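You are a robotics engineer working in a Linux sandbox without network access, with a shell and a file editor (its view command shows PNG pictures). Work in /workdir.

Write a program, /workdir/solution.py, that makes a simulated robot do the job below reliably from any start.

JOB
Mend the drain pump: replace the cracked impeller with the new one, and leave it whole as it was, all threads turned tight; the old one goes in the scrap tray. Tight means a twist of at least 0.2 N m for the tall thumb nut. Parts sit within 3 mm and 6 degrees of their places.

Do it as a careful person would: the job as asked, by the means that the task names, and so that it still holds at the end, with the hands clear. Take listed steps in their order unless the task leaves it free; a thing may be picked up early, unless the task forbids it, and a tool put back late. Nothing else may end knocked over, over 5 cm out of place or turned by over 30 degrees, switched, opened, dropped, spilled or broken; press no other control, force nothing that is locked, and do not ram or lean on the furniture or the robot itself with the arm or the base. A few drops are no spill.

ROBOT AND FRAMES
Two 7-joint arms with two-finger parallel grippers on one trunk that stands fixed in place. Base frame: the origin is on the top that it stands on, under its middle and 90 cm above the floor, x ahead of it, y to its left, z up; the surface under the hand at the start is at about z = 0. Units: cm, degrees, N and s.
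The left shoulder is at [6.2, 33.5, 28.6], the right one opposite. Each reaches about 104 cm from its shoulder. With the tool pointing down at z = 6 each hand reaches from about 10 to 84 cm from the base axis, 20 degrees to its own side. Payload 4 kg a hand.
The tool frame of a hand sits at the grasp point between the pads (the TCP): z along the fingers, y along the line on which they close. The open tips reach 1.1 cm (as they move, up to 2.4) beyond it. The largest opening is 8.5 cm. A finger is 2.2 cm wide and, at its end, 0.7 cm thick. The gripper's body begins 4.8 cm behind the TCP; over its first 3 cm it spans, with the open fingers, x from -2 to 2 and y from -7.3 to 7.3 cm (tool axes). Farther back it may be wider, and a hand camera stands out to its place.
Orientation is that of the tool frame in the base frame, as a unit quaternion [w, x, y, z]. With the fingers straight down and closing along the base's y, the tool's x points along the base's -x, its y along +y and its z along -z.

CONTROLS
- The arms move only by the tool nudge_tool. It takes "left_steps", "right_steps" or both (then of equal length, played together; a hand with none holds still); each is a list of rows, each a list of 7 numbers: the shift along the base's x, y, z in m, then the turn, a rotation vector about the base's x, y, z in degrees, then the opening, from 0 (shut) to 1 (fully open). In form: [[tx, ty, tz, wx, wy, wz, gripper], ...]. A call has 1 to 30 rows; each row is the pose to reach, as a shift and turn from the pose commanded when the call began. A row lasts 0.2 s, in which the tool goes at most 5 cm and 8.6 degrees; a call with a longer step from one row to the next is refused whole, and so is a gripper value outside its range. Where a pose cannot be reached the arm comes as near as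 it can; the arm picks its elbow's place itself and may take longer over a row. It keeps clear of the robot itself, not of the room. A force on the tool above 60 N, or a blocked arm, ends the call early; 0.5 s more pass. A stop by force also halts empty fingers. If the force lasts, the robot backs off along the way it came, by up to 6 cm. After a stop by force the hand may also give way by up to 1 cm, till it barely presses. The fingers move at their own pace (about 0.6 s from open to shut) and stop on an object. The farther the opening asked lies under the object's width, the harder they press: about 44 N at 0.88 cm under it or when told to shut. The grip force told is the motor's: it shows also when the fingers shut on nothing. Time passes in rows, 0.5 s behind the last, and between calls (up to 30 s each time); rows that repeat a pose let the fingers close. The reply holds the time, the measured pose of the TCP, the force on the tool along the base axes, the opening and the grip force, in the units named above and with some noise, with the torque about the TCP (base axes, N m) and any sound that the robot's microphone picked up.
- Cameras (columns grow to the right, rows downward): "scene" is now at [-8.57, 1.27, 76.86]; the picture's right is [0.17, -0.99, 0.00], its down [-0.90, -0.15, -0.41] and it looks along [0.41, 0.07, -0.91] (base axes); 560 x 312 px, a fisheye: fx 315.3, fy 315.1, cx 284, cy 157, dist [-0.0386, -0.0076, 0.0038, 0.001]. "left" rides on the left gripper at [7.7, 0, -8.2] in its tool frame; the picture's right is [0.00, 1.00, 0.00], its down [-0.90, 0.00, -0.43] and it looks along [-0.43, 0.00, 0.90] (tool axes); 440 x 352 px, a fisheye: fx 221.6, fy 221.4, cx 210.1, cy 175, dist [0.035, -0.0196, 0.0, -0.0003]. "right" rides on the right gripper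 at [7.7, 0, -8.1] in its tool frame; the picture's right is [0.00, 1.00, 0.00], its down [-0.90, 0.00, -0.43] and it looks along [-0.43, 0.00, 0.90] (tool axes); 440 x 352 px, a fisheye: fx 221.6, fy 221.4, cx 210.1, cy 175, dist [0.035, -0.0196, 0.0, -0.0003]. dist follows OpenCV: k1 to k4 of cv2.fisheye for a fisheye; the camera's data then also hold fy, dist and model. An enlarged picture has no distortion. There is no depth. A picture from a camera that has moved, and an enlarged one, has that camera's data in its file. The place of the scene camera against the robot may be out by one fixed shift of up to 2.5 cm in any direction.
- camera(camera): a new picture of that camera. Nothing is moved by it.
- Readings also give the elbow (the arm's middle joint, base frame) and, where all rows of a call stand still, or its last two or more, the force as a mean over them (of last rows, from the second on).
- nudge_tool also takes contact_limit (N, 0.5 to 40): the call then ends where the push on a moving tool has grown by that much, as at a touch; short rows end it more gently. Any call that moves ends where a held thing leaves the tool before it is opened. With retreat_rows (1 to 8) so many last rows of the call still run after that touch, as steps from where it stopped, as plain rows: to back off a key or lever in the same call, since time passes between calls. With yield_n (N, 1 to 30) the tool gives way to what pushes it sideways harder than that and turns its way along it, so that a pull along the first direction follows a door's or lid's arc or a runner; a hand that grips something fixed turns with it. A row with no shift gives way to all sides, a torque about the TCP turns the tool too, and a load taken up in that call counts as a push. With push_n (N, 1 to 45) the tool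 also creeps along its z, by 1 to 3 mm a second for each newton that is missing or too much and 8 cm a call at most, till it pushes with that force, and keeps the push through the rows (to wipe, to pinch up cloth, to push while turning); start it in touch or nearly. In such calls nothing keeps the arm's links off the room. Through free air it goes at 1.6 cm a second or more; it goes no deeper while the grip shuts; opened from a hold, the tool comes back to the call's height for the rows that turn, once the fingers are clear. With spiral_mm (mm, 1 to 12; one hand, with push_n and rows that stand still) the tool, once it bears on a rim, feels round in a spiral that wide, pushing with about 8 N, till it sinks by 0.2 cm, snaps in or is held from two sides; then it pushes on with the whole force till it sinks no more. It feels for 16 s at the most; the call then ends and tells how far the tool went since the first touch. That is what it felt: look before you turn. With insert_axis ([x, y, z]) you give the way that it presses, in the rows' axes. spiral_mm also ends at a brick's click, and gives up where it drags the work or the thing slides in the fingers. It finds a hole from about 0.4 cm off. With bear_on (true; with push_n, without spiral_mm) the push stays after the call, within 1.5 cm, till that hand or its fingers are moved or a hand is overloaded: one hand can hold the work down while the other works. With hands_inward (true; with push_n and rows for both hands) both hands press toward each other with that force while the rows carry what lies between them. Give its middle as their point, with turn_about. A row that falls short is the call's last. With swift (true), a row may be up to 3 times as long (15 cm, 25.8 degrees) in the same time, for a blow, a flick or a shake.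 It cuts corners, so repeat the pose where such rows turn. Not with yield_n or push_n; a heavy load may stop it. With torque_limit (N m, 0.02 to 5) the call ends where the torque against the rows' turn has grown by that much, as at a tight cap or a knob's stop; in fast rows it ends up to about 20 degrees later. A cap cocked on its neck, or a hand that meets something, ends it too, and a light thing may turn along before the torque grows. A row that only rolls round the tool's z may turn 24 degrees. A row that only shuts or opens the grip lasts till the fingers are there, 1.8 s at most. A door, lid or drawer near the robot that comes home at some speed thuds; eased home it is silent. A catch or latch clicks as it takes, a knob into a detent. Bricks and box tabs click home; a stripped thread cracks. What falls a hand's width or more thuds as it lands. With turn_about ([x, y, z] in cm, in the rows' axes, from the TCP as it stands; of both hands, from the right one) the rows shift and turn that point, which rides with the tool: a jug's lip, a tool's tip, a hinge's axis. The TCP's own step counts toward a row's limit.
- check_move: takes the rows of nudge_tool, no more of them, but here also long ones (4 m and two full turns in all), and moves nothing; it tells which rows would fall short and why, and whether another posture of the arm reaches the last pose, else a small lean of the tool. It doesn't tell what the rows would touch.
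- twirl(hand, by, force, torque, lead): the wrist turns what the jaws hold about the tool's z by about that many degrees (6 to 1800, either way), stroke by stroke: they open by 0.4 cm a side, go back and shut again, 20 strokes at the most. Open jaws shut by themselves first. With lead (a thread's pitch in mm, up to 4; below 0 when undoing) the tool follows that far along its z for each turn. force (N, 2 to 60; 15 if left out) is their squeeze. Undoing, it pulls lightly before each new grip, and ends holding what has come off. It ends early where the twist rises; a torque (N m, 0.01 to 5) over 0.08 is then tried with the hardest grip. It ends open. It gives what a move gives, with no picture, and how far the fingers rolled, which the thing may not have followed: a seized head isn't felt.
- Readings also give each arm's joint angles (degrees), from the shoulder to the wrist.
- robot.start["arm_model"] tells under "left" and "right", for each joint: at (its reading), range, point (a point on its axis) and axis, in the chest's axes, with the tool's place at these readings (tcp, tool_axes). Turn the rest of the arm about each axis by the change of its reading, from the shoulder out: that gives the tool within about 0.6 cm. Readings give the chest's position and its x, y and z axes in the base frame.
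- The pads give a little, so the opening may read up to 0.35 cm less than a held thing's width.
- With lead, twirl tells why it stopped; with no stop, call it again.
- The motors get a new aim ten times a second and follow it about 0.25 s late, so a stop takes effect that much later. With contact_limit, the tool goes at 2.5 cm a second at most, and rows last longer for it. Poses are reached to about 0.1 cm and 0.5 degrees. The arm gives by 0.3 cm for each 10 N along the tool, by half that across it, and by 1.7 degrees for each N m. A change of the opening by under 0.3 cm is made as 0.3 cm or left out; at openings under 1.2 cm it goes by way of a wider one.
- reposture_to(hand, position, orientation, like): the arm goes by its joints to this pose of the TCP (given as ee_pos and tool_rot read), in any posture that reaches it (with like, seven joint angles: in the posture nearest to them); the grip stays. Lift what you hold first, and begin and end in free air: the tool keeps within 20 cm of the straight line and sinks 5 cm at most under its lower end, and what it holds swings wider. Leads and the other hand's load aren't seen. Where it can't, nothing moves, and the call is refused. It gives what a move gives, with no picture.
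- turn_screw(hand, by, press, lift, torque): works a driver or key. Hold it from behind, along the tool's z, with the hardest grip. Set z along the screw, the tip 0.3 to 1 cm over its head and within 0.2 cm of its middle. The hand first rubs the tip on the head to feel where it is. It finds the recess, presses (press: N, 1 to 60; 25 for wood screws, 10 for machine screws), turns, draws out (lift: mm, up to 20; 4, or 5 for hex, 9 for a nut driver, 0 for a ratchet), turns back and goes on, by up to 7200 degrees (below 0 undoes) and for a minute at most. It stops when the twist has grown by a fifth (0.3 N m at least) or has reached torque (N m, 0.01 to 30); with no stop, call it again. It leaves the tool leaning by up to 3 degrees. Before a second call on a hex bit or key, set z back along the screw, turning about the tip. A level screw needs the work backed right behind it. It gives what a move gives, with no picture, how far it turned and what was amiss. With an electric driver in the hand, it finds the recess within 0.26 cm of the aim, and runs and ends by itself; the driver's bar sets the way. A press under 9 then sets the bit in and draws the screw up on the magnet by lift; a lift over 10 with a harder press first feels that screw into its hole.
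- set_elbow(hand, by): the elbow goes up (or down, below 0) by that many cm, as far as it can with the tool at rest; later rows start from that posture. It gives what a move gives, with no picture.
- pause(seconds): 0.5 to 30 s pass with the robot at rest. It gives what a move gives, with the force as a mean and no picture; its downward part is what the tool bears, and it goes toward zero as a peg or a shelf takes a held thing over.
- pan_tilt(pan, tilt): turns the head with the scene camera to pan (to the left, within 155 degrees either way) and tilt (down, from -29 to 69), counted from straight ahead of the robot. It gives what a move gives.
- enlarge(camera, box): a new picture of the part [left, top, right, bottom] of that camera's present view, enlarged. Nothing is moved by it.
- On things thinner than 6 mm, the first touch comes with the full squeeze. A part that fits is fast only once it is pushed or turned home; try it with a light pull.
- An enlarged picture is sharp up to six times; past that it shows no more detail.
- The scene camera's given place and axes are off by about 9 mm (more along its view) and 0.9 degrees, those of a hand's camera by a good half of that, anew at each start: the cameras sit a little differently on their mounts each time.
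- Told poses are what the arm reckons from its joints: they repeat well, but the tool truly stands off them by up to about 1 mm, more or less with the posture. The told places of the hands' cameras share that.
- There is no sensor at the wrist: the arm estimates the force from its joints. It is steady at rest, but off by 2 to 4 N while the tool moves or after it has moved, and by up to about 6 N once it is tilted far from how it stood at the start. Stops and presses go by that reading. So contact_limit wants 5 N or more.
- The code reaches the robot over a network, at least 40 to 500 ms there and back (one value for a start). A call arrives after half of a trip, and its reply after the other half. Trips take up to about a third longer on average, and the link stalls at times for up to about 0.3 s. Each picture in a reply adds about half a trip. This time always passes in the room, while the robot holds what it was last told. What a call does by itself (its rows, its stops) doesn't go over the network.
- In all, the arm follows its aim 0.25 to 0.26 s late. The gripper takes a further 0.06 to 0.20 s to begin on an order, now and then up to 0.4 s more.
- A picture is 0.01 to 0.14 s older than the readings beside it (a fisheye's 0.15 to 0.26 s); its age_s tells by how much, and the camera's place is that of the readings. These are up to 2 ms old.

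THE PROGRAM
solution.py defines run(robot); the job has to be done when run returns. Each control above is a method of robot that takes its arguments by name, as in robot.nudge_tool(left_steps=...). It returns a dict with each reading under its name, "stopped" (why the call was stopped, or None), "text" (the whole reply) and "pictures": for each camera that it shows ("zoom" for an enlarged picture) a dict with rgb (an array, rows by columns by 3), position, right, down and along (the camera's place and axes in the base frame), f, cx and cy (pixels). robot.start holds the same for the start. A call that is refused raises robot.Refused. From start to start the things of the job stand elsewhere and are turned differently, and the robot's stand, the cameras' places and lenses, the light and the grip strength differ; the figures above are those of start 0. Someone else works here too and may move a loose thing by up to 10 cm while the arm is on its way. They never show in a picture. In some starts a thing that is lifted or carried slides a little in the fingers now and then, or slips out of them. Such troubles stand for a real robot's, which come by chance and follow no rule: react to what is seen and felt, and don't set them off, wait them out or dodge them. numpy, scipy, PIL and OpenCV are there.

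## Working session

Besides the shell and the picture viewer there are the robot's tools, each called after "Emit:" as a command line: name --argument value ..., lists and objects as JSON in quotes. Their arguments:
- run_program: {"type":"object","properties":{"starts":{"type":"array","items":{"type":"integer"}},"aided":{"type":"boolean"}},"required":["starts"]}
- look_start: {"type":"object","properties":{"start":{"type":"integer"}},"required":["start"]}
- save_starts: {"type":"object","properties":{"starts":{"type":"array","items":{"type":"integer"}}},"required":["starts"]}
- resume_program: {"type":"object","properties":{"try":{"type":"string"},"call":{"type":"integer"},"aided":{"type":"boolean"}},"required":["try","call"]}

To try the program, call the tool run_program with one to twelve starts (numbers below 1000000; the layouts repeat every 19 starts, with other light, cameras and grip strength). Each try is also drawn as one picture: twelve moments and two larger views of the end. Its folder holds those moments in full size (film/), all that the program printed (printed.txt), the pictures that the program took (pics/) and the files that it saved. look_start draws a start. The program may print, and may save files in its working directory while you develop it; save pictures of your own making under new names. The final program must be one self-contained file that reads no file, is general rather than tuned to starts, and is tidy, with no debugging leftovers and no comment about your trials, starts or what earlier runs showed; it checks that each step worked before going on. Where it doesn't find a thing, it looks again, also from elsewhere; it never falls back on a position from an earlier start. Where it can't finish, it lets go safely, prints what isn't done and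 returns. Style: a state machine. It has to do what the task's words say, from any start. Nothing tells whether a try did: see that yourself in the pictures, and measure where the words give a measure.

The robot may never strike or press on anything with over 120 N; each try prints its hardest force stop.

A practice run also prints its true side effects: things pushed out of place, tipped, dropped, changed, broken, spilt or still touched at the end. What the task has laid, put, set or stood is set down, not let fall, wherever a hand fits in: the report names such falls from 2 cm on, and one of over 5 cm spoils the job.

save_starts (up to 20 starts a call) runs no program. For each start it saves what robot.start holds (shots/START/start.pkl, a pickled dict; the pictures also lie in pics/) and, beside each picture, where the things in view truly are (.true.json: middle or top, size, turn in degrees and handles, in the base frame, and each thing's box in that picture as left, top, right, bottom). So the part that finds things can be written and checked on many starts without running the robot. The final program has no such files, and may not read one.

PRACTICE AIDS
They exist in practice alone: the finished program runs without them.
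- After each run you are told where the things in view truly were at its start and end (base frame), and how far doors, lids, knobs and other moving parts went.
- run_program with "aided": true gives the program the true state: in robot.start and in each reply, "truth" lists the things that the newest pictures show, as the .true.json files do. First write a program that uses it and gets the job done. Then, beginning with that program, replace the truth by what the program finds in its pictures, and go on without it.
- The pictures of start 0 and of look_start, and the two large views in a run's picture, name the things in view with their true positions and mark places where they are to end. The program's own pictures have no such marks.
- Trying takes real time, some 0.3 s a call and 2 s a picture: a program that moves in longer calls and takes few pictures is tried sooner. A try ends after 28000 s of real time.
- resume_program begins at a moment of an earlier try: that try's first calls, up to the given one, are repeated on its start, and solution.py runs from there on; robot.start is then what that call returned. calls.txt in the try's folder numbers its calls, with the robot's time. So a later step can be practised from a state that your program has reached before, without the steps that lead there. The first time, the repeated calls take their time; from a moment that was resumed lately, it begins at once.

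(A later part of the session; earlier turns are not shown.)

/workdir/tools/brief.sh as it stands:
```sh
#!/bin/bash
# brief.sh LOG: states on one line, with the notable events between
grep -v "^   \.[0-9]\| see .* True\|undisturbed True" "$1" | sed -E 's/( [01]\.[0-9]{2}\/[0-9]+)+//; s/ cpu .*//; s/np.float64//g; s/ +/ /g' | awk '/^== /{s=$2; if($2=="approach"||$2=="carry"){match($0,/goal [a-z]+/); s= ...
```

Emit:
run_program --starts '[23,26,27,28]' --aided true

```text
start 23: the program ran to its end; ended at 1743 s after 378 calls; force stops 0; side effects: none; picture: runs/015_start23/film.png
truly, at the start (base frame, cm): pump motor middle [33.5, 11.0, 5.4], turned -90.0 degrees; new impeller middle [31.5, -20.0, 1.8], turned -90.0 degrees; pump housing middle [33.6, 11.0, 10.4], turned -90.0 degrees; tall thumb nut middle [38.9, 11.0, 9.9], turned -90.0 degrees; tall thumb nut middle [31.2, 15.9, 9.9], turned -90.0 degrees; tall thumb nut middle [31.2, 6.1, 9.9], turned -90.0 degrees; scrap top [28.5, 30.0, 1.3], turned -90.0 degrees; starch trigger middle [45.4, 60.3, 18.1], turned to -0.0 degrees (shut 0.0, open 20.0); stain remover trigger middle [61.5, 59.7, 18.1], turned to -0.0 degrees (shut 0.0, open 20.0); starch spray bottle middle [48.9, 61.0, 11.6], turned -170.0 degrees; leaflet middle [59.0, -12.8, 13.7], turned -90.0 degrees; iron heat dial middle [62.5, 28.5, 7.9], turned to 0.0 degrees (shut 0.0, open 270.0); blue project board middle [34.5, 11.0, 0.5], turned -90.0 degrees; scrap tray middle [28.5, 30.0, 2.3], turned -90.0 degrees; iron plug middle [72.8, -5.0, 17.2], turned -90.0 degrees; stain remover spray bottle middle [64.9, 60.9, 11.6], turned -160.0 degrees
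truly, at the end (base frame, cm): pump motor middle [33.5, 11.0, 5.4], turned -90.0 degrees; new impeller middle [33.5, 11.0, 8.2], turned 150.0 degrees; pump housing middle [33.6, 11.1, 10.4], turned -90.0 degrees; shaft cap middle [33.5, 11.0, 9.9], turned -130.0 degrees; tall thumb nut middle [38.9, 11.0, 9.9], turned -84.0 degrees; tall thumb nut middle [31.2, 15.9, 9.9], turned -121.0 degrees; tall thumb nut middle [31.3, 6.1, 9.9], turned -112.0 degrees; cracked impeller middle [28.9, 30.0, 2.2], turned -50.0 degrees; scrap top [28.5, 30.0, 1.3], turned -90.0 degrees; starch trigger middle [45.4, 60.3, 18.1], turned to -0.0 degrees (shut 0.0, open 20.0); blue project board middle [34.5, 11.0, 0.5], turned -90.0 degrees; scrap tray middle [28.5, 30.0, 2.3], turned -90.0 degrees; starch spray bottle middle [48.9, 61.0, 11.6], turned -170.0 degrees; stain remover trigger middle [61.5, 59.7, 18.1], turned to -0.0 degrees (shut 0.0, open 20.0); clothes brush middle [31.0, 61.0, 1.8], turned -176.0 degrees; iron heat dial middle [62.5, 28.5, 7.9], turned to 0.0 degrees (shut 0.0, open 270.0)
truly, parts that move: starch trigger turns from 0 (shut) to 20 (open) degrees: -0 at the start, -0 to -0 on the way, -0 at the end; stain remover trigger turns from 0 (shut) to 20 (open) degrees: -0 at the start, -0 to -0 on the way, -0 at the end; iron heat dial turns from 0 (shut) to 270 (open) degrees: 0 at the start, 0 to 0 on the way, 0 at the end; steamer lid turns from 0 (shut) to 95 (open) degrees: -0 at the start, -0 to -0 on the way, -0 at the end; steam button slides from 0 (shut) to 3 (open) mm: -0 at the start, -0 to -0 on the way, -0 at the end

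start 26: the program ran to its end; ended at 1907 s after 474 calls; force stops 0; side effects: pressed on flip lid with the arm or base; picture: runs/015_start26/film.png
truly, at the start (base frame, cm): pump motor middle [28.5, 11.0, 5.4], turned -90.0 degrees; new impeller middle [26.5, -20.0, 1.8], turned -90.0 degrees; pump housing middle [28.6, 11.0, 10.4], turned -90.0 degrees; shaft cap middle [28.5, 11.0, 9.9], turned -90.0 degrees; tall thumb nut middle [33.9, 11.0, 9.9], turned -90.0 degrees; tall thumb nut middle [26.2, 15.9, 9.9], turned -90.0 degrees; tall thumb nut middle [26.2, 6.1, 9.9], turned -90.0 degrees; scrap top [23.5, 30.0, 1.3], turned -90.0 degrees; stain remover trigger middle [56.5, 59.7, 18.1], turned to -0.0 degrees (shut 0.0, open 20.0); starch trigger middle [40.4, 60.3, 18.1], turned to -0.0 degrees (shut 0.0, open 20.0); starch spray bottle middle [43.9, 61.0, 11.6], turned -170.0 degrees; stain remover spray bottle middle [59.9, 60.9, 11.6], turned -160.0 degrees; leaflet middle [54.0, -12.8, 13.7], turned -90.0 degrees; iron heat dial middle [57.5, 28.5, 7.9], turned to 0.0 degrees (shut 0.0, open 270.0); iron plug middle [67.8, -5.0, 17.2], turned -90.0 degrees; clothes brush middle [26.0, 61.0, 1.8], turned -176.0 degrees
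truly, at the end (base frame, cm): pump motor middle [28.6, 11.0, 5.4], turned -90.0 degrees; new impeller middle [28.6, 11.0, 8.2], turned 90.0 degrees; pump housing middle [28.7, 11.0, 10.4], turned -91.0 degrees; shaft cap middle [28.6, 11.0, 9.9], turned 115.0 degrees; tall thumb nut middle [34.0, 11.0, 9.9], turned -114.0 degrees; tall thumb nut middle [26.3, 15.9, 9.9], turned -6.0 degrees; tall thumb nut middle [26.3, 6.1, 9.9], turned -122.0 degrees; cracked impeller middle [23.7, 30.1, 2.2], turned -50.0 degrees; scrap top [23.5, 30.0, 1.3], turned -90.0 degrees; starch trigger middle [40.4, 60.3, 18.1], turned to -0.0 degrees (shut 0.0, open 20.0); stain remover trigger middle [56.5, 59.7, 18.1], turned to -0.0 degrees (shut 0.0, open 20.0); starch spray bottle middle [43.9, 61.0, 11.6], turned -170.0 degrees; blue project board middle [29.5, 11.0, 0.5], turned -90.0 degrees; scrap tray middle [23.5, 30.0, 2.3], turned -90.0 degrees; clothes brush middle [26.0, 61.0, 1.8], turned -176.0 degrees; iron heat dial middle [57.5, 28.5, 7.9], turned to 0.0 degrees (shut 0.0, open 270.0)
truly, parts that move: stain remover trigger turns from 0 (shut) to 20 (open) degrees: -0 at the start, -0 to -0 on the way, -0 at the end; starch trigger turns from 0 (shut) to 20 (open) degrees: -0 at the start, -0 to -0 on the way, -0 at the end; iron heat dial turns from 0 (shut) to 270 (open) degrees: 0 at the start, 0 to 0 on the way, 0 at the end; steamer lid turns from 0 (shut) to 95 (open) degrees: -0 at the start, -0 to -0 on the way, -0 at the end; steam button slides from 0 (shut) to 3 (open) mm: -0 at the start, -0 to -0 on the way, -0 at the end

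start 27: the program ran to its end; ended at 1674 s after 364 calls; force stops 0; side effects: none; picture: runs/015_start27/film.png
truly, at the start (base frame, cm): pump motor middle [28.5, 11.0, 5.4], turned -90.0 degrees; new impeller middle [26.5, -20.0, 1.8], turned -90.0 degrees; pump housing middle [28.6, 11.0, 10.4], turned -90.0 degrees; shaft cap middle [28.5, 11.0, 9.9], turned -90.0 degrees; tall thumb nut middle [33.9, 11.0, 9.9], turned -90.0 degrees; tall thumb nut middle [26.2, 15.9, 9.9], turned -90.0 degrees; tall thumb nut middle [26.2, 6.1, 9.9], turned -90.0 degrees; cracked impeller middle [28.5, 11.0, 8.2], turned -90.0 degrees; scrap top [23.5, 30.0, 1.3], turned -90.0 degrees; starch trigger middle [40.4, 60.3, 18.1], turned to -0.0 degrees (shut 0.0, open 20.0); stain remover trigger middle [56.5, 59.7, 18.1], turned to -0.0 degrees (shut 0.0, open 20.0); starch spray bottle middle [43.9, 61.0, 11.6], turned -170.0 degrees; leaflet middle [54.0, -12.8, 13.7], turned -90.0 degrees; stain remover spray bottle middle [59.9, 60.9, 11.6], turned -160.0 degrees; iron heat dial middle [57.5, 28.5, 7.9], turned to 0.0 degrees (shut 0.0, open 270.0); blue project board middle [29.5, 11.0, 0.5], turned -90.0 degrees
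truly, at the end (base frame, cm): pump motor middle [28.6, 11.1, 5.4], turned -90.0 degrees; new impeller middle [28.5, 11.1, 8.2], turned -90.0 degrees; pump housing middle [28.7, 11.1, 10.4], turned -90.0 degrees; shaft cap middle [28.6, 11.1, 9.9], turned -91.0 degrees; tall thumb nut middle [34.0, 11.1, 9.9], turned -114.0 degrees; tall thumb nut middle [26.3, 16.0, 9.9], turned -120.0 degrees; tall thumb nut middle [26.3, 6.2, 9.9], turned -152.0 degrees; cracked impeller middle [23.8, 30.0, 2.2], turned -50.0 degrees; scrap top [23.5, 30.0, 1.3], turned -90.0 degrees; starch trigger middle [40.4, 60.3, 18.1], turned to -0.0 degrees (shut 0.0, open 20.0); starch spray bottle middle [43.9, 61.0, 11.6], turned -170.0 degrees; blue project board middle [29.5, 11.0, 0.5], turned -90.0 degrees; stain remover trigger middle [56.5, 59.7, 18.1], turned to -0.0 degrees (shut 0.0, open 20.0); scrap tray middle [23.5, 30.0, 2.3], turned -90.0 degrees; iron heat dial middle [57.5, 28.5, 7.9], turned to 0.0 degrees (shut 0.0, open 270.0); clothes brush middle [26.0, 61.0, 1.8], turned -176.0 degrees
truly, parts that move: starch trigger turns from 0 (shut) to 20 (open) degrees: -0 at the start, -0 to -0 on the way, -0 at the end; stain remover trigger turns from 0 (shut) to 20 (open) degrees: -0 at the start, -0 to -0 on the way, -0 at the end; iron heat dial turns from 0 (shut) to 270 (open) degrees: 0 at the start, 0 to 0 on the way, 0 at the end; steamer lid turns from 0 (shut) to 95 (open) degrees: -0 at the start, -0 to -0 on the way, -0 at the end; steam button slides from 0 (shut) to 3 (open) mm: -0 at the start, -0 to -0 on the way, -0 at the end

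start 28: the program ran to its end; ended at 1797 s after 388 calls; force stops 0; side effects: none; picture: runs/015_start28/film.png
truly, at the start (base frame, cm): pump motor middle [28.5, 11.0, 5.4], turned -90.0 degrees; new impeller middle [26.5, -20.0, 1.8], turned -90.0 degrees; pump housing middle [28.6, 11.0, 10.4], turned -90.0 degrees; shaft cap middle [28.5, 11.0, 9.9], turned -90.0 degrees; tall thumb nut middle [33.9, 11.0, 9.9], turned -90.0 degrees; tall thumb nut middle [26.2, 15.9, 9.9], turned -90.0 degrees; tall thumb nut middle [26.2, 6.1, 9.9], turned -90.0 degrees; cracked impeller middle [28.5, 11.0, 8.2], turned -90.0 degrees; scrap top [23.5, 30.0, 1.3], turned -90.0 degrees; starch trigger middle [40.4, 60.3, 18.1], turned to -0.0 degrees (shut 0.0, open 20.0); stain remover trigger middle [56.5, 59.7, 18.1], turned to -0.0 degrees (shut 0.0, open 20.0); starch spray bottle middle [43.9, 61.0, 11.6], turned -170.0 degrees; iron heat dial middle [57.5, 28.5, 7.9], turned to 0.0 degrees (shut 0.0, open 270.0); iron middle [57.5, 30.0, 7.6], turned -90.0 degrees; stain remover spray bottle middle [59.9, 60.9, 11.6], turned -160.0 degrees; scrap tray middle [23.5, 30.0, 2.3], turned -90.0 degrees
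truly, at the end (base frame, cm): pump motor middle [28.6, 11.0, 5.4], turned -90.0 degrees; new impeller middle [28.6, 10.9, 8.2], turned 150.0 degrees; pump housing middle [28.7, 11.0, 10.4], turned -91.0 degrees; shaft cap middle [28.6, 11.0, 9.9], turned 124.0 degrees; tall thumb nut middle [34.0, 11.0, 9.9], turned -94.0 degrees; tall thumb nut middle [26.4, 15.9, 9.9], turned -118.0 degrees; tall thumb nut middle [26.3, 6.1, 9.9], turned -124.0 degrees; cracked impeller middle [23.9, 30.1, 2.2], turned -50.0 degrees; scrap top [23.5, 30.0, 1.3], turned -90.0 degrees; starch trigger middle [40.4, 60.3, 18.1], turned to -0.0 degrees (shut 0.0, open 20.0); starch spray bottle middle [43.9, 61.0, 11.6], turned -170.0 degrees; blue project board middle [29.5, 11.0, 0.5], turned -90.0 degrees; stain remover trigger middle [56.5, 59.7, 18.1], turned to -0.0 degrees (shut 0.0, open 20.0); scrap tray middle [23.5, 30.0, 2.3], turned -90.0 degrees; clothes brush middle [26.0, 61.0, 1.8], turned -176.0 degrees; iron heat dial middle [57.5, 28.5, 7.9], turned to 0.0 degrees (shut 0.0, open 270.0)
truly, parts that move: starch trigger turns from 0 (shut) to 20 (open) degrees: -0 at the start, -0 to -0 on the way, -0 at the end; stain remover trigger turns from 0 (shut) to 20 (open) degrees: -0 at the start, -0 to -0 on the way, -0 at the end; iron heat dial turns from 0 (shut) to 270 (open) degrees: 0 at the start, 0 to 0 on the way, 0 at the end; steamer lid turns from 0 (shut) to 95 (open) degrees: -0 at the start, -0 to -0 on the way, -0 at the end; steam button slides from 0 (shut) to 3 (open) mm: -0 at the start, -0 to -0 on the way, -0 at the end
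```

```bash
cd /workdir; for s in 23 26 27 28; do echo "--- $s"; cat runs/015_start$s/printed.txt; tools/brief.sh runs/015_start$s/log.txt; done
```

```text
--- 23
survey 
 #3 recognise pump 0.77 at [33.79 10.78 4.78] yaw 0.1 tilt 0.0 | err [ 0.29 -0.22 -0.62] true yaw 0 tilt 0
calibrate 
 error [-0.06 -0.48 -0.55] [-0.51 0.41 0.44] ['0.85/410', '0.83/384', '0.82/378', '0.84/409'] at [33.31 11. 5.4 ] yaw -0.3 tilt 0.0 | err [-0.19 0. 0. ] true yaw 0 tilt 0
review 
 #9 recognise scrap tray 0.74 at [28.49 30.09 2.3 ] yaw 0.6 tilt 0.0 | err [-0.01 0.09 0. ] true yaw 0 tilt 0
 #12 recognise new impeller 0.94 at [ 31.31 -20.07 1.93] yaw 119.6 tilt 0.8 | err [-0.19 -0.07 0.13] true yaw 0 tilt 0
approach()@61 grip unscrew lift carry(set) 
 #16 see_load thumb nut 1 True at [33.1 -2.35 17.42] yaw -40.4 tilt 0.5 | err [-0.2 0.05 0.02] true yaw 32 tilt 0 inhand [0.23 0.01 4.89] turn [-0.31 -0.42 66.02] planned
set_down approach(set)@326 grip unscrew lift carry(set) 
 #22 see_load thumb nut 2 True at [25.97 -2.04 17.19] yaw -60.6 tilt 0.2 | err [-0.23 0.06 -0.01] true yaw -6 tilt 1 inhand [0.13 0.03 5.18] turn [ -0. 0. 171.8] planned 
set_down approach(set)@576 grip unscrew lift carry(set) 
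 #28 see_load thumb nut 3 True at [40.39 -2.03 17.19] yaw -40.1 tilt 0.1 | err [-0.21 0.07 -0.01] true yaw 21 tilt 0 inhand [0.21 0.01 5.14] turn [ -0.11 -0.03 -53.02] pl
set_down approach(set)@824 grip lift carry(set) 
 #34 see_load housing True at [ 40.41 -13.05 15.03] yaw -40.0 tilt 0.3 | err [-0.29 0.15 0.03] true yaw -40 tilt 0 inhand [-0.03 -0. 6.63] turn [-0.15 -0.21 -0.08] planne
set_down approach(set)@857 grip lift carry(set) 
 #40 see_load shaft cap True at [44.34 6.45 11.83] yaw -19.7 tilt 0.4 | err [-0.16 0.05 -0.07] true yaw -20 tilt 0 inhand [-0.04 -0.02 2.6 ] turn [-0.15 -0.21 -0.08] plan
set_down approach(set)@887 grip lift carry(put) 
 #46 see_load cracked impeller True at [28.35 30.03 11.87] yaw 40.7 tilt 0.4 | err [-0.25 0.03 -0.03] true yaw 41 tilt 0 inhand [-0.05 -0. 2.48] turn [ 0.61 -0.09 -0.35] 
set_down approach(put)@918 grip lift carry(fitted) 
 #53 see_load new impeller True at [33.11 11.04 12.01] yaw -0.3 tilt 0.3 | err [-0.09 -0.06 0.11] true yaw 240 tilt 1 inhand [-0.03 0.01 2.56] turn [0.48 0.12 0.2 ] plann
insert 
 #56 see_load new impeller True at [33.16 10.87 11.3 ] yaw -0.3 tilt 0.2 | err [-0.04 -0.03 0.1 ] true yaw 240 tilt 1 inhand [-0.04 0.01 2.56] turn [0.48 0.12 0.2 ] plann
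confirm 
 #59 see_seated new impeller True at [33.33 10.96 8.24] yaw -0.3 tilt 0.0 | err [-0.17 -0.04 0.04] true yaw 240 tilt 0
 confirm ['0.94/618'] at [33.32 10.98 8.2 ] yaw -0.3 tilt 0.0 | err [-0.18 -0.02 0. ] true yaw 240 tilt 0
approach(fitted)@959 grip lift carry(fitted) 
 #63 see_load shaft cap True at [33.31 10.96 11.85] yaw -20.1 tilt 0.1 | err [-0.19 0.06 -0.05] true yaw -20 tilt 0 inhand [-0.04 0.02 2.6 ] turn [ 0. 0.23 -0. ] planned 
insert 
 #66 see_load shaft cap True at [33.19 10.89 11.13] yaw -40.5 tilt 0.2 | err [-0.21 -0.01 -0.07] true yaw -40 tilt 0 inhand [-0.04 0.01 2.6 ] turn [-0. 0.23 0.01] planned
press confirm 
 #69 see_seated shaft cap True at [33.36 10.99 9.79] yaw -0.3 tilt 0.0 | err [-0.14 -0.01 -0.11] true yaw -40 tilt 0
 confirm ['0.83/229'] at [33.28 11. 9.85] yaw -0.3 tilt 0.0 | err [-0.22 -0. -0.05] true yaw -40 tilt 0
approach(fitted)@999 grip lift carry(fitted) 
 #73 see_load housing True at [33.12 10.97 15.12] yaw -0.5 tilt 0.1 | err [-0.28 0.07 0.02] true yaw 0 tilt 0 inhand [-0.02 -0.01 6.58] turn [ 0. -0. 0.25] planned [0. 0.
insert 
 #76 see_load housing True at [33.29 10.99 12.9 ] yaw 0.0 tilt 0.1 | err [-0.31 -0.01 0. ] true yaw 0 tilt 0 inhand [-0.02 -0.01 6.58] turn [ 0. -0. 0.19] planned [0. 0. 
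confirm 
 #79 see_seated housing True at [33.33 11. 10.46] yaw -0.5 tilt 0.0 | err [-0.37 0. 0.06] true yaw 0 tilt 0
 confirm ['0.92/324'] at [33.34 11.01 10.4 ] yaw -0.4 tilt 0.0 | err [-0.36 0.01 -0. ] true yaw 0 tilt 0
approach(fitted)@1035 grip lift carry(fitted) 
 #83 see_load thumb nut 3 True at [30.9 6.09 17.12] yaw -61.6 tilt 0.3 | err [-0.2 0.09 0.02] true yaw 0 tilt 1 inhand [-0.01 -0.02 5.2 ] turn [ 0.15 0.07 -0.05] planned 
insert 
 #86 see_load thumb nut 3 True at [31.06 6.14 11.97] yaw -61.8 tilt 0.4 | err [-0.24 0.04 0.07] true yaw -1 tilt 0 inhand [ 0.01 -0.02 5.14] turn [ 0.42 -0.39 -0.31] plan
screw confirm 
 #89 see_seated thumb nut 3 True at [31.05 6.02 9.96] yaw -114.4 tilt 0.0 | err [-0.15 0.02 0.06] true yaw -23 tilt 0
 confirm ['0.84/324'] at [31.02 6.04 9.9 ] yaw -114.4 tilt 0.0 | err [-0.18 0.04 0. ] true yaw -23 tilt 0
approach(fitted)@1265 grip lift carry(fitted) 
 #93 see_load thumb nut 2 True at [30.77 15.77 17.22] yaw -57.4 tilt 0.4 | err [-0.23 0.07 0.02] true yaw -3 tilt 1 inhand [ 0. -0.03 5.17] turn [0. 0. 0.25] planned [0. 
insert 
 #96 see_load thumb nut 2 True at [30.91 15.8 11.92] yaw -56.9 tilt 0.3 | err [-0.19 0.1 0.02] true yaw -3 tilt 1 inhand [ 0.01 -0.02 5.17] turn [0. 0. 0.25] planned [0. 
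screw confirm 
 #99 see_seated thumb nut 2 True at [30.88 15.94 9.98] yaw 115.1 tilt 0.0 | err [-0.12 0.04 0.08] true yaw -31 tilt 0
 confirm ['0.73/184'] at [30.88 15.89 9.9 ] yaw 115.1 tilt 0.0 | err [-0.12 -0.01 0. ] true yaw -31 tilt 0
approach(fitted)@1493 grip lift carry(fitted) 
 #103 see_load thumb nut 1 True at [38.55 10.92 17.11] yaw -47.0 tilt 0.1 | err [-0.15 0.12 0.01] true yaw 26 tilt 0 inhand [-0.03 -0. 5.19] turn [-0.01 -0.36 0.49] plann
insert 
 #106 see_load thumb nut 1 True at [38.54 10.99 11.85] yaw -46.5 tilt 0.1 | err [-0.16 0.09 0.05] true yaw 26 tilt 0 inhand [-0.04 0. 5.19] turn [-0.01 -0.36 0.48] planne
screw confirm 
 #109 see_seated thumb nut 1 True at [38.77 11.06 9.94] yaw 0.1 tilt 0.0 | err [-0.13 0.06 0.04] true yaw 6 tilt 0
 confirm ['0.82/198'] at [38.71 11.08 9.9 ] yaw 0.1 tilt 0.0 | err [-0.19 0.08 0. ] true yaw 6 tilt 0
inspect review 
 #111 see scrap tray False at [28.59 30. 2.3 ] yaw -0.1 tilt 0.0 | err [0.09 0. 0. ] true yaw 0 tilt 0
 #113 recognise scrap tray 0.0 at [27.64 28.96 4.5 ] yaw -90.1 tilt 0.0 | err [-0.86 -1.04 2.2 ] true yaw 0 tilt 0
 #114 recognise scrap tray 0.0 at [28.51 29.9 4.5 ] yaw 3.4 tilt 0.0 | err [ 0.01 -0.1 2.2 ] true yaw 0 tilt 0
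 #116 recognise scrap tray 0.73 at [28.41 30.07 2.98] yaw -0.2 tilt 0.0 | err [-0.09 0.07 0.68] true yaw 0 tilt 0
END 1741.0
--- 26
survey 
 #3 recognise pump 0.89 at [29. 11.3 5.81] yaw -0.0 tilt 0.0 | err [0.5 0.3 0.41] true yaw 0 tilt 0
calibrate 
 error [-0.15 -0.28 0.26] [ 0.58 -0.28 -0.22] ['0.88/423', '0.92/389', '0.88/382', '0.85/399'] at [28.44 11.05 5.4 ] yaw -0.2 tilt 0.0 | err [-0.06 0.05 -0. ] true yaw 0 
review 
 #9 recognise scrap tray 0.81 at [23.7 30.22 2.3 ] yaw -0.3 tilt 0.0 | err [ 0.2 0.22 -0. ] true yaw 0 tilt 0
 #12 recognise new impeller 0.96 at [ 26.45 -19.96 1.72] yaw 179.5 tilt 0.8 | err [-0.05 0.04 -0.08] true yaw 0 tilt 0
approach()@61 grip unscrew lift carry(set) 
 #16 see_load thumb nut 1 True at [40.12 14.96 17.15] yaw -20.5 tilt 0.2 | err [-0.08 0.06 -0.05] true yaw 42 tilt 1 inhand [0.04 0. 5.18] turn [-0. -0. 61.56] planned [ 
set_down approach(set)@313 grip unscrew lift carry(set) 
 #22 see_load thumb nut 2 True at [40.08 7.24 17.21] yaw -60.2 tilt 0.2 | err [-0.12 0.04 -0.09] true yaw -15 tilt 1 inhand [0.15 0.01 5.18] turn [ 0. -0. 166.92] planned
set_down approach(set)@563 grip unscrew lift carry(set) 
 #28 see_load thumb nut 3 True at [28.28 -2.25 17.42] yaw -40.4 tilt 0.7 | err [-0.12 0.15 0.02] true yaw 12 tilt 0 inhand [0.22 0.01 4.99] turn [ 0.33 -0.66 -58.38] plan
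set_down approach(set)@813 grip lift carry(set) 
 #34 see_load housing True at [ 35.95 -11.21 15.09] yaw -39.9 tilt 0.2 | err [-0.15 0.09 -0.01] true yaw -40 tilt 0 inhand [ 0.04 -0.02 6.64] turn [ 0.23 -0.04 0.05] plan
set_down approach(set)@845 grip lift carry(set) 
 #40 see_load shaft cap True at [33.99 23.97 11.84] yaw -0.2 tilt 0.1 | err [-0.11 0.07 -0.06] true yaw 0 tilt 0 inhand [-0.03 0. 2.65] turn [-0. -0. -0.14] planned [0. 0
set_down approach(set)@874 grip lift carry(put) 
 #46 see_load cracked impeller True at [23.62 30.2 12.01] yaw 39.7 tilt 0.2 | err [-0.18 0.1 0.01] true yaw 40 tilt 1 inhand [ 0.05 -0. 2.55] turn [0.06 0.1 0.02] planned
set_down approach(put)@906 grip lift carry(fitted) 
 #53 see_load new impeller True at [28.13 11.14 12.06] yaw -0.2 tilt 1.6 | err [-0.17 0.04 -0.04] true yaw 180 tilt 1 inhand [0.26 0.01 2.41] turn [ 0.14 -1.37 0.31] plan
insert 
 #56 see_load new impeller True at [28.31 11.08 11.33] yaw -0.2 tilt 0.5 | err [-0.19 0.08 0.03] true yaw 180 tilt 1 inhand [0.27 0.01 2.41] turn [ 0.13 -1.37 0.25] plann
confirm 
 #59 see_seated new impeller True at [28.39 11.08 8.23] yaw -0.2 tilt 0.0 | err [-0.11 0.08 0.03] true yaw 180 tilt 0
 confirm ['0.96/601'] at [28.38 11.06 8.2 ] yaw -0.1 tilt 0.0 | err [-0.12 0.06 -0. ] true yaw 180 tilt 0
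approach(fitted)@954 grip 
 #62 see shaft cap False at [33.95 24.03 1.65] yaw 0.0 tilt 0.0 | err [ 2.25 -6.87 -0.05] true yaw 44 tilt 0
review 
 #65 see shaft cap False at [33.95 24.03 1.65] yaw 0.0 tilt 0.0 | err [ 2.25 -6.87 -0.05] true yaw 44 tilt 0
 #72 recognise shaft cap 0.96 at [31.75 30.98 1.65] yaw -0.0 tilt 0.0 | err [ 0.05 0.08 -0.05] true yaw 44 tilt 0
approach(fitted)@987 grip lift carry(fitted) 
 #76 see_load shaft cap True at [28.6 10.96 11.82] yaw 159.4 tilt 0.5 | err [ 0.2 -0.04 -0.38] true yaw 204 tilt 2 inhand [-0.32 0.02 2.63] turn [0. 0.34 0.22] planned [ 
insert 
 #79 see_load shaft cap True at [28.32 11.16 11.12] yaw 159.7 tilt 0.3 | err [ 0.22 -0.04 -0.38] true yaw 205 tilt 1 inhand [-0.33 0.03 2.63] turn [0. 0.34 0.22] planned 
insert 
 #81 see_load shaft cap True at [28.25 11.07 11.13] yaw 159.9 tilt 0.1 | err [ 0.15 -0.03 -0.37] true yaw 205 tilt 2 inhand [-0.33 0.02 2.63] turn [0. 0.34 0.22] planned 
insert 
 #83 see_load shaft cap True at [28.23 11.13 11.12] yaw 159.9 tilt 0.3 | err [ 0.23 -0.07 -0.38] true yaw 205 tilt 2 inhand [-0.33 0.02 2.63] turn [0. 0.34 0.22] planned 
insert 
 #85 see_load shaft cap True at [28.42 11.02 11.16] yaw 159.9 tilt 0.3 | err [ 0.22 0.02 -0.34] true yaw 205 tilt 1 inhand [-0.32 0.02 2.63] turn [0. 0.34 0.22] planned [
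carry(set) 
 #87 see_load shaft cap True at [21.72 -1.79 12.04] yaw 160.0 tilt 2.4 | err [ 0.02 0.01 -0.16] true yaw 205 tilt 2 inhand [-0.12 0.02 2.45] turn [0.02 2.7 0.12] planned 
set_down approach(set)@1078 grip lift carry(fitted) 
 #93 see_load shaft cap True at [28.39 11.09 11.91] yaw 159.8 tilt 0.3 | err [-0.11 0.09 0.01] true yaw 205 tilt 0 inhand [0.02 0.03 2.66] turn [0.36 0.05 0.07] planned [
insert 
 #96 see_load shaft cap True at [28.42 11.07 11.14] yaw 159.7 tilt 0.2 | err [-0.08 0.07 0.04] true yaw 205 tilt 0 inhand [0.02 0.02 2.66] turn [0.36 0.05 0.18] planned [
press confirm 
 #99 see_seated shaft cap True at [28.48 11.04 9.75] yaw -0.1 tilt 0.0 | err [-0.02 0.04 -0.15] true yaw 206 tilt 0
 confirm ['0.82/202'] at [28.4 11.06 9.85] yaw -0.1 tilt 0.0 | err [-0.1 0.06 -0.05] true yaw 206 tilt 0
approach(fitted)@1114 grip lift carry(fitted) 
 #103 see_load housing True at [28.32 11.05 15.12] yaw -0.4 tilt 0.2 | err [-0.28 0.05 0.02] true yaw 0 tilt 0 inhand [ 0.01 -0.02 6.61] turn [ 0.1 -0.06 0.21] planned [0
insert 
 #106 see_load housing True at [28.4 11.06 12.86] yaw 0.0 tilt 0.1 | err [-0.2 0.06 -0.04] true yaw 0 tilt 0 inhand [ 0.01 -0.02 6.61] turn [ 0.1 -0.06 0.23] planned [0. 
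confirm 
 #109 see_seated housing True at [28.39 11.07 10.41] yaw -0.8 tilt 0.0 | err [-0.21 0.07 0.01] true yaw -1 tilt 0
 confirm ['0.94/323'] at [28.39 11.07 10.4 ] yaw -0.7 tilt 0.0 | err [-0.21 0.07 -0. ] true yaw -1 tilt 0
approach(fitted)@1149 grip lift carry(fitted) 
 #113 see_load thumb nut 3 True at [25.96 6.21 17.12] yaw -57.9 tilt 0.4 | err [-0.14 0.21 0.02] true yaw -5 tilt 0 inhand [-0.01 0.04 5.21] turn [-0.43 0.15 0.72] planne
insert 
 #116 see_load thumb nut 3 True at [26.06 6.17 11.86] yaw -57.9 tilt 0.2 | err [-0.14 0.17 0.06] true yaw -4 tilt 0 inhand [-0.01 0.04 5.21] turn [-0.43 0.15 1.21] planne
screw confirm 
 #119 see_seated thumb nut 3 True at [26.14 6.11 9.99] yaw -115.2 tilt 0.0 | err [-0.06 0.11 0.09] true yaw -32 tilt 0
 confirm ['0.86/315'] at [26.11 6.11 9.9 ] yaw -115.2 tilt 0.0 | err [-0.09 0.11 -0. ] true yaw -32 tilt 0
approach(fitted)@1377 grip lift carry(fitted) 
 !! Slipped()
recover review 
 #128 recognise thumb nut 2 0.81 at [37.13 8.99 3.23] yaw -130.4 tilt 1.2 | err [-0.07 0.09 0.03] true yaw -28 tilt 0
approach(fitted)@1431 grip lift carry(fitted) 
 #132 see_load thumb nut 2 True at [25.96 15.97 17.21] yaw 8.0 tilt 0.3 | err [-0.14 0.07 0.01] true yaw 108 tilt 1 inhand [-0.05 0.05 5.16] turn [-0.07 -0.06 0.04] plann
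insert 
 #135 see_load thumb nut 2 True at [26.09 15.83 11.91] yaw 8.2 tilt 0.3 | err [-0.11 0.13 0.01] true yaw 108 tilt 1 inhand [-0.04 0.05 5.16] turn [-0.07 -0.06 -0.14] plan
screw confirm 
 #138 see_seated thumb nut 2 True at [26.06 16.06 10.01] yaw 114.7 tilt 0.0 | err [-0.04 0.16 0.11] true yaw 85 tilt 0
 confirm ['0.81/183'] at [26.07 16.01 9.9 ] yaw 114.7 tilt 0.0 | err [-0.03 0.11 -0. ] true yaw 85 tilt 0
approach(fitted)@1664 grip lift carry(fitted) 
 #142 see_load thumb nut 1 True at [33.72 11.03 17.16] yaw -62.1 tilt 0.1 | err [-0.08 0.13 -0.04] true yaw 14 tilt 0 inhand [0.04 0.01 5.16] turn [0.02 0.11 0.31] planne
insert 
 #145 see_load thumb nut 1 True at [33.72 11.09 11.96] yaw -62.1 tilt 0.1 | err [-0.08 0.09 -0.04] true yaw 14 tilt 0 inhand [0.04 0.01 5.16] turn [0.02 0.11 0.31] planne
screw confirm 
 #148 see_seated thumb nut 1 True at [33.95 11.07 9.93] yaw -0.4 tilt 0.0 | err [-0.05 0.07 0.03] true yaw -24 tilt 0
 confirm ['0.79/173'] at [33.93 11.05 9.9 ] yaw -0.4 tilt 0.0 | err [-0.07 0.05 -0. ] true yaw -24 tilt 0
inspect review 
END 1905.8
--- 27
survey 
 #3 recognise pump 0.9 at [29. 10.84 5. ] yaw -0.3 tilt 0.0 | err [ 0.5 -0.16 -0.4 ] true yaw 0 tilt 0
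calibrate 
 error [ 0.09 -0.26 -0.46] [-0.06 0.18 0.2 ] ['0.95/418', '0.96/388', '0.86/384', '0.92/406'] at [28.55 11.05 5.4 ] yaw -0.4 tilt 0.0 | err [ 0.05 0.05 -0. ] true yaw 0 t
review 
 #9 recognise scrap tray 0.77 at [23.93 30.21 2.3 ] yaw -0.3 tilt 0.0 | err [ 0.43 0.21 -0. ] true yaw 0 tilt 0
 #12 recognise new impeller 0.81 at [ 26.53 -19.98 1.88] yaw -1.7 tilt 1.2 | err [0.03 0.02 0.08] true yaw 0 tilt 0
approach()@60 grip unscrew lift carry(set) 
 #16 see_load thumb nut 1 True at [40.68 14.14 17.3 ] yaw -20.3 tilt 4.8 | err [ 0.08 0.04 -0. ] true yaw 41 tilt 1 inhand [-0.35 0.06 5.05] turn [-2.72 -4.25 61.41] plan
set_down approach(set)@308 grip unscrew lift carry(set) 
 #22 see_load thumb nut 2 True at [40.31 6.96 17.27] yaw -60.3 tilt 0.1 | err [ 0.01 0.06 -0.03] true yaw -14 tilt 1 inhand [-0.08 0.04 5.18] turn [ -0. 0. 166.87] planne
set_down approach(set)@553 grip unscrew lift carry(set) 
 #28 see_load thumb nut 3 True at [28.46 -2.21 17.43] yaw -40.5 tilt 1.4 | err [-0.04 0.19 0.13] true yaw 14 tilt 1 inhand [0.01 0.06 4.93] turn [ 0.56 -1.27 -58.61] plan
set_down approach(set)@799 grip lift carry(set) 
 #34 see_load housing True at [ 35.66 -11.32 15.04] yaw -40.2 tilt 0.2 | err [-0.04 0.08 -0.06] true yaw -40 tilt 0 inhand [0.04 0.05 6.64] turn [-0.23 0.04 0.12] planned
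set_down approach(set)@828 grip lift carry(set) 
 #40 see_load shaft cap True at [34.27 24.02 11.77] yaw -0.5 tilt 0.4 | err [ 0.07 0.02 -0.03] true yaw 0 tilt 0 inhand [-0.09 0.03 2.76] turn [0.25 0.07 0.16] planned [0
set_down approach(set)@854 grip lift carry(put) 
 #46 see_load cracked impeller True at [24.04 30.17 11.92] yaw 38.8 tilt 0.1 | err [ 0.04 0.07 -0.08] true yaw 39 tilt 1 inhand [-0.04 0.04 2.67] turn [-0.14 0.21 0.86] p
set_down approach(put)@884 grip lift carry(fitted) 
 #53 see_load new impeller True at [28.59 11.08 12.01] yaw -0.7 tilt 1.1 | err [0.09 0.18 0.11] true yaw 0 tilt 1 inhand [0.12 0.05 2.52] turn [ 0.18 -1.6 0.54] planned [
insert 
 #56 see_load new impeller True at [28.65 11.2 11.28] yaw -0.2 tilt 0.1 | err [0.15 0.2 0.08] true yaw 0 tilt 1 inhand [0.12 0.04 2.52] turn [ 0.18 -1.6 0.57] planned [0.
confirm 
 #59 see_seated new impeller True at [28.55 11.12 8.24] yaw -0.2 tilt 0.0 | err [0.05 0.12 0.04] true yaw 0 tilt 0
 confirm ['0.94/601'] at [28.57 11.07 8.2 ] yaw -0.3 tilt 0.0 | err [0.07 0.07 0. ] true yaw 0 tilt 0
approach(fitted)@920 grip lift carry(fitted) 
 #63 see_load shaft cap True at [28.62 11.1 11.82] yaw -0.4 tilt 0.2 | err [ 0.12 0. -0.08] true yaw 0 tilt 0 inhand [-0.07 0.04 2.72] turn [-0. -0. 0.08] planned [0. 0. 
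insert 
 #66 see_load shaft cap True at [28.54 11.09 11.18] yaw -0.4 tilt 0.2 | err [ 0.14 -0.01 -0.12] true yaw 0 tilt 0 inhand [-0.07 0.05 2.72] turn [-0. 0. 0.08] planned [0. 
press confirm 
 #69 see_seated shaft cap True at [28.61 11.05 9.83] yaw -0.3 tilt 0.0 | err [ 0.11 0.05 -0.07] true yaw -1 tilt 0
 confirm ['0.81/225'] at [28.53 11.01 9.85] yaw -0.3 tilt 0.0 | err [ 0.03 0.01 -0.05] true yaw -1 tilt 0
approach(fitted)@955 grip lift carry(fitted) 
 #73 see_load housing True at [28.51 11.09 15.1 ] yaw -0.3 tilt 0.1 | err [-0.09 0.09 0. ] true yaw 0 tilt 0 inhand [0.12 0.02 6.67] turn [ 0.2 -0.11 0.09] planned [0. 0.
insert 
 #76 see_load housing True at [28.59 11.06 12.86] yaw -0.3 tilt 0.4 | err [-0.11 0.06 -0.04] true yaw 0 tilt 0 inhand [0.11 0.03 6.67] turn [ 0.2 -0.11 0.06] planned [0. 
confirm 
 #79 see_seated housing True at [28.56 11.09 10.44] yaw -0.7 tilt 0.0 | err [-0.04 0.09 0.04] true yaw 0 tilt 0
 confirm ['0.92/329'] at [28.56 11.09 10.4 ] yaw -0.7 tilt 0.0 | err [-0.04 0.09 -0. ] true yaw 0 tilt 0
approach(fitted)@987 grip lift carry(fitted) 
 #83 see_load thumb nut 3 True at [26.27 6.32 17.13] yaw -57.1 tilt 0.2 | err [0.07 0.12 0.03] true yaw -2 tilt 0 inhand [-0.01 0.04 5.21] turn [ 0.11 -0.04 0.09] planned
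insert 
 #86 see_load thumb nut 3 True at [26.35 6.19 11.85] yaw -56.6 tilt 0.2 | err [ 0.05 0.09 -0.05] true yaw -2 tilt 0 inhand [-0.02 0.03 5.21] turn [ 0.11 -0.04 0.05] plann
screw confirm 
 #89 see_seated thumb nut 3 True at [26.28 6.1 10. ] yaw -115.7 tilt 0.0 | err [0.08 0.1 0.1 ] true yaw -62 tilt 0
 confirm ['0.88/323'] at [26.26 6.09 9.9 ] yaw -115.7 tilt 0.0 | err [0.06 0.09 0. ] true yaw -62 tilt 0
approach(fitted)@1210 grip lift carry(fitted) 
 #93 see_load thumb nut 2 True at [26.4 15.96 17.25] yaw -52.3 tilt 0.3 | err [-0. 0.06 -0.05] true yaw -6 tilt 1 inhand [-0.03 0.02 5.14] turn [ 0.06 0.1 -0.01] planned 
insert 
 #96 see_load thumb nut 2 True at [26.31 15.82 11.9 ] yaw -52.2 tilt 0.3 | err [ 0.01 0.12 -0. ] true yaw -6 tilt 1 inhand [-0.04 0.03 5.14] turn [ 0.06 0.1 -0.06] planne
screw confirm 
 #99 see_seated thumb nut 2 True at [26.14 16.04 9.95] yaw 114.7 tilt 0.0 | err [0.04 0.14 0.05] true yaw -30 tilt 0
 confirm ['0.76/187'] at [26.11 16. 9.9 ] yaw 114.7 tilt 0.0 | err [0.01 0.1 0. ] true yaw -30 tilt 0
approach(fitted)@1432 grip lift carry(fitted) 
 #103 see_load thumb nut 1 True at [33.82 11.16 17.2 ] yaw -61.3 tilt 0.2 | err [0.02 0.06 0. ] true yaw 0 tilt 1 inhand [-0.05 0.02 5.19] turn [ 0.15 0.21 -0.18] planned
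insert 
 #106 see_load thumb nut 1 True at [33.88 11.06 11.82] yaw -61.7 tilt 0.2 | err [ 0.08 0.06 -0.08] true yaw 0 tilt 0 inhand [-0.04 0.02 5.19] turn [ 0.15 0.21 -0.28] plan
screw confirm 
 #109 see_seated thumb nut 1 True at [34.02 11.17 9.96] yaw -0.1 tilt 0.0 | err [0.02 0.07 0.06] true yaw -24 tilt 0
 confirm ['0.82/178'] at [34.02 11.14 9.9 ] yaw -0.1 tilt 0.0 | err [0.02 0.04 0. ] true yaw -24 tilt 0
inspect review 
END 1672.9
--- 28
survey 
 #3 recognise pump 0.89 at [28.51 11.06 5.59] yaw -0.4 tilt 0.0 | err [0.01 0.06 0.19] true yaw 0 tilt 0
calibrate 
 error [-0.1 -0.37 0.17] [-1.09 -0.12 0.01] ['0.79/422', '0.85/385', '0.78/389', '0.75/399'] at [28.64 10.85 5.4 ] yaw -0.3 tilt 0.0 | err [ 0.14 -0.15 0. ] true yaw 0 ti
review 
 #9 recognise scrap tray 0.77 at [24.07 29.94 2.3 ] yaw -0.1 tilt 0.0 | err [ 0.57 -0.06 -0. ] true yaw 0 tilt 0
 #12 recognise new impeller 0.81 at [ 26.66 -20.15 1.86] yaw 119.6 tilt 0.7 | err [ 0.16 -0.15 0.06] true yaw 0 tilt 0
approach()@62 grip unscrew lift carry(set) 
 #16 see_load thumb nut 1 True at [28.53 -2.68 17.49] yaw -40.6 tilt 0.5 | err [0.03 0.02 0.09] true yaw 23 tilt 1 inhand [-0.01 -0.05 4.82] turn [-0.23 -0.41 61.72] plan
set_down approach(set)@328 grip unscrew lift carry(set) 
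 #22 see_load thumb nut 2 True at [21.69 -2.29 17.36] yaw -60.1 tilt 0.8 | err [0.09 0.01 0.06] true yaw -13 tilt 1 inhand [-0.04 -0.09 5.06] turn [ -0.21 -0.86 167.15] p
set_down approach(set)@581 grip unscrew lift carry(set) 
 #28 see_load thumb nut 3 True at [35.69 -2.37 17.41] yaw -40.0 tilt 1.8 | err [-0.01 0.03 0.11] true yaw 15 tilt 1 inhand [-0.04 -0.08 4.91] turn [ 1.02 -1.18 -58.12] pl
set_down approach(set)@828 grip lift carry(set) 
 #34 see_load housing True at [ 36.02 -12.95 15.14] yaw -39.9 tilt 0.3 | err [ 0.02 -0.05 0.04] true yaw -40 tilt 0 inhand [-0.04 -0.11 6.61] turn [ 0.19 -0.27 0.03] plan
set_down approach(set)@860 grip lift carry(set) 
 #40 see_load shaft cap True at [39.94 14.55 11.77] yaw -140.0 tilt 0.3 | err [ 0.04 -0.25 -0.33] true yaw 194 tilt 0 inhand [-0.27 -0.03 2.62] turn [-0.34 0.23 -0.01] pl
set_down approach(set)@894 grip lift carry(put) 
 #46 see_load cracked impeller True at [24.02 29.87 11.95] yaw 40.7 tilt 0.3 | err [ 0.12 -0.03 -0.05] true yaw 41 tilt 1 inhand [ 0.04 -0.04 2.55] turn [-0.47 -0.12 -0.6
set_down approach(put)@928 grip lift carry(fitted) 
 #53 see_load new impeller True at [28.66 10.8 11.96] yaw -0.6 tilt 1.3 | err [ 0.16 -0.3 0.06] true yaw 239 tilt 1 inhand [ 0.25 -0.05 2.45] turn [ 0.4 -0.77 -0.04] plan
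insert 
 #56 see_load new impeller True at [28.74 10.65 11.26] yaw -0.7 tilt 0.3 | err [ 0.14 -0.25 0.06] true yaw 239 tilt 1 inhand [ 0.25 -0.05 2.45] turn [ 0.4 -0.77 0.08] pla
confirm 
 #59 see_seated new impeller True at [28.64 10.71 8.23] yaw -0.4 tilt 0.0 | err [ 0.14 -0.19 0.03] true yaw 240 tilt 0
 confirm ['0.92/598'] at [28.62 10.78 8.2 ] yaw -0.3 tilt 0.0 | err [ 0.12 -0.12 -0. ] true yaw 240 tilt 0
approach(fitted)@972 
 #61 undisturbed False
review 
 #68 see housing False at [ 36.14 -12.89 4.2 ] yaw -40.8 tilt 0.0 | err [ 5.34 -1.39 0. ] true yaw -46 tilt 0
 #71 recognise housing 0.93 at [ 30.97 -11.58 4.2 ] yaw -46.6 tilt 0.0 | err [ 0.17 -0.08 -0. ] true yaw -46 tilt 0
approach(fitted)@1031 grip lift carry(fitted) 
 #75 see_load shaft cap True at [28.88 10.82 11.84] yaw -120.8 tilt 0.3 | err [ 0.18 -0.08 -0.06] true yaw 214 tilt 0 inhand [-0.05 -0.05 2.71] turn [ 0.19 -0.27 0.46] pl
insert 
 #78 see_load shaft cap True at [28.62 10.93 11.11] yaw -119.9 tilt 0.4 | err [ 0.12 -0.07 0.01] true yaw 214 tilt 0 inhand [-0.05 -0.05 2.71] turn [ 0.19 -0.27 0.48] pla
press confirm 
 #81 see_seated shaft cap True at [28.7 10.89 9.77] yaw -0.2 tilt 0.0 | err [ 0.2 -0.11 -0.13] true yaw 214 tilt 0
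 confirm ['0.74/226'] at [28.62 10.86 9.85] yaw -0.2 tilt 0.0 | err [ 0.12 -0.14 -0.05] true yaw 214 tilt 0
approach(fitted)@1070 grip lift carry(fitted) 
 #85 see_load housing True at [28.64 10.76 15.04] yaw -0.1 tilt 0.2 | err [ 0.04 -0.14 -0.06] true yaw 0 tilt 0 inhand [ 0.02 -0.08 6.63] turn [0.06 0.1 0.11] planned [0.
insert 
 #88 see_load housing True at [28.65 10.89 12.88] yaw -0.1 tilt 0.2 | err [ 0.05 -0.11 -0.02] true yaw 0 tilt 0 inhand [ 0.02 -0.08 6.63] turn [0.06 0.1 0.13] planned [0.
confirm 
 #91 see_seated housing True at [28.61 10.95 10.46] yaw -0.9 tilt 0.0 | err [ 0.01 -0.05 0.06] true yaw -1 tilt 0
 confirm ['0.92/322'] at [28.64 10.93 10.4 ] yaw -0.9 tilt 0.0 | err [ 0.04 -0.07 -0. ] true yaw -1 tilt 0
approach(fitted)@1104 grip lift carry(fitted) 
 #95 see_load thumb nut 3 True at [26.37 6.17 17.15] yaw -56.7 tilt 0.2 | err [ 0.17 -0.03 -0.05] true yaw -1 tilt 0 inhand [-0.04 -0.04 5.2 ] turn [-0.07 0.15 -0.12] pla
insert 
 #98 see_load thumb nut 3 True at [26.25 6.04 12.06] yaw -56.7 tilt 0.8 | err [ 0.05 -0.06 0.06] true yaw -1 tilt 0 inhand [-0.03 -0.05 5.12] turn [ 0.03 -0.65 -0.15] pla
screw confirm 
 #101 see_seated thumb nut 3 True at [26.34 5.95 10. ] yaw -115.5 tilt 0.0 | err [ 0.14 -0.05 0.1 ] true yaw -34 tilt 0
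 confirm ['0.84/316'] at [26.3 5.96 9.9 ] yaw -115.5 tilt 0.0 | err [ 0.1 -0.04 -0. ] true yaw -34 tilt 0
approach(fitted)@1334 grip lift carry(fitted) 
 #105 see_load thumb nut 2 True at [26.41 15.88 17.1 ] yaw -51.9 tilt 0.2 | err [ 0.11 -0.02 -0. ] true yaw -5 tilt 0 inhand [ 0.05 -0.05 5.22] turn [ 0.16 0.04 -0.44] pl
insert 
 #108 see_load thumb nut 2 True at [26.41 15.73 11.94] yaw -51.7 tilt 0.2 | err [ 0.11 -0.07 -0.06] true yaw -5 tilt 0 inhand [ 0.05 -0.05 5.22] turn [ 0.16 0.04 -0.6 ] p
screw confirm 
 #111 see_seated thumb nut 2 True at [26.33 15.86 9.98] yaw 114.6 tilt 0.0 | err [ 0.23 -0.04 0.08] true yaw -28 tilt 0
 confirm ['0.78/187'] at [26.35 15.82 9.9 ] yaw 114.6 tilt 0.0 | err [ 0.25 -0.08 -0. ] true yaw -28 tilt 0
approach(fitted)@1561 grip lift carry(fitted) 
 #115 see_load thumb nut 1 True at [33.99 10.97 17.31] yaw -41.2 tilt 1.3 | err [ 0.09 -0.03 0.11] true yaw 21 tilt 1 inhand [-0.01 0.02 5.04] turn [-0.68 -0.99 -1.13] pl
insert 
 #118 see_load thumb nut 1 True at [34.07 10.94 11.93] yaw -41.5 tilt 0.4 | err [ 0.07 -0.06 0.03] true yaw 21 tilt 1 inhand [-0.01 0.01 5.04] turn [-0.68 -0.99 -1.32] pl
screw confirm 
 #121 see_seated thumb nut 1 True at [34.23 10.9 9.95] yaw -0.6 tilt 0.0 | err [ 0.23 -0.1 0.05] true yaw -4 tilt 0
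 confirm ['0.83/179'] at [34.21 10.89 9.9 ] yaw -0.6 tilt 0.0 | err [ 0.21 -0.11 -0. ] true yaw -4 tilt 0
inspect review 
END 1795.8
```

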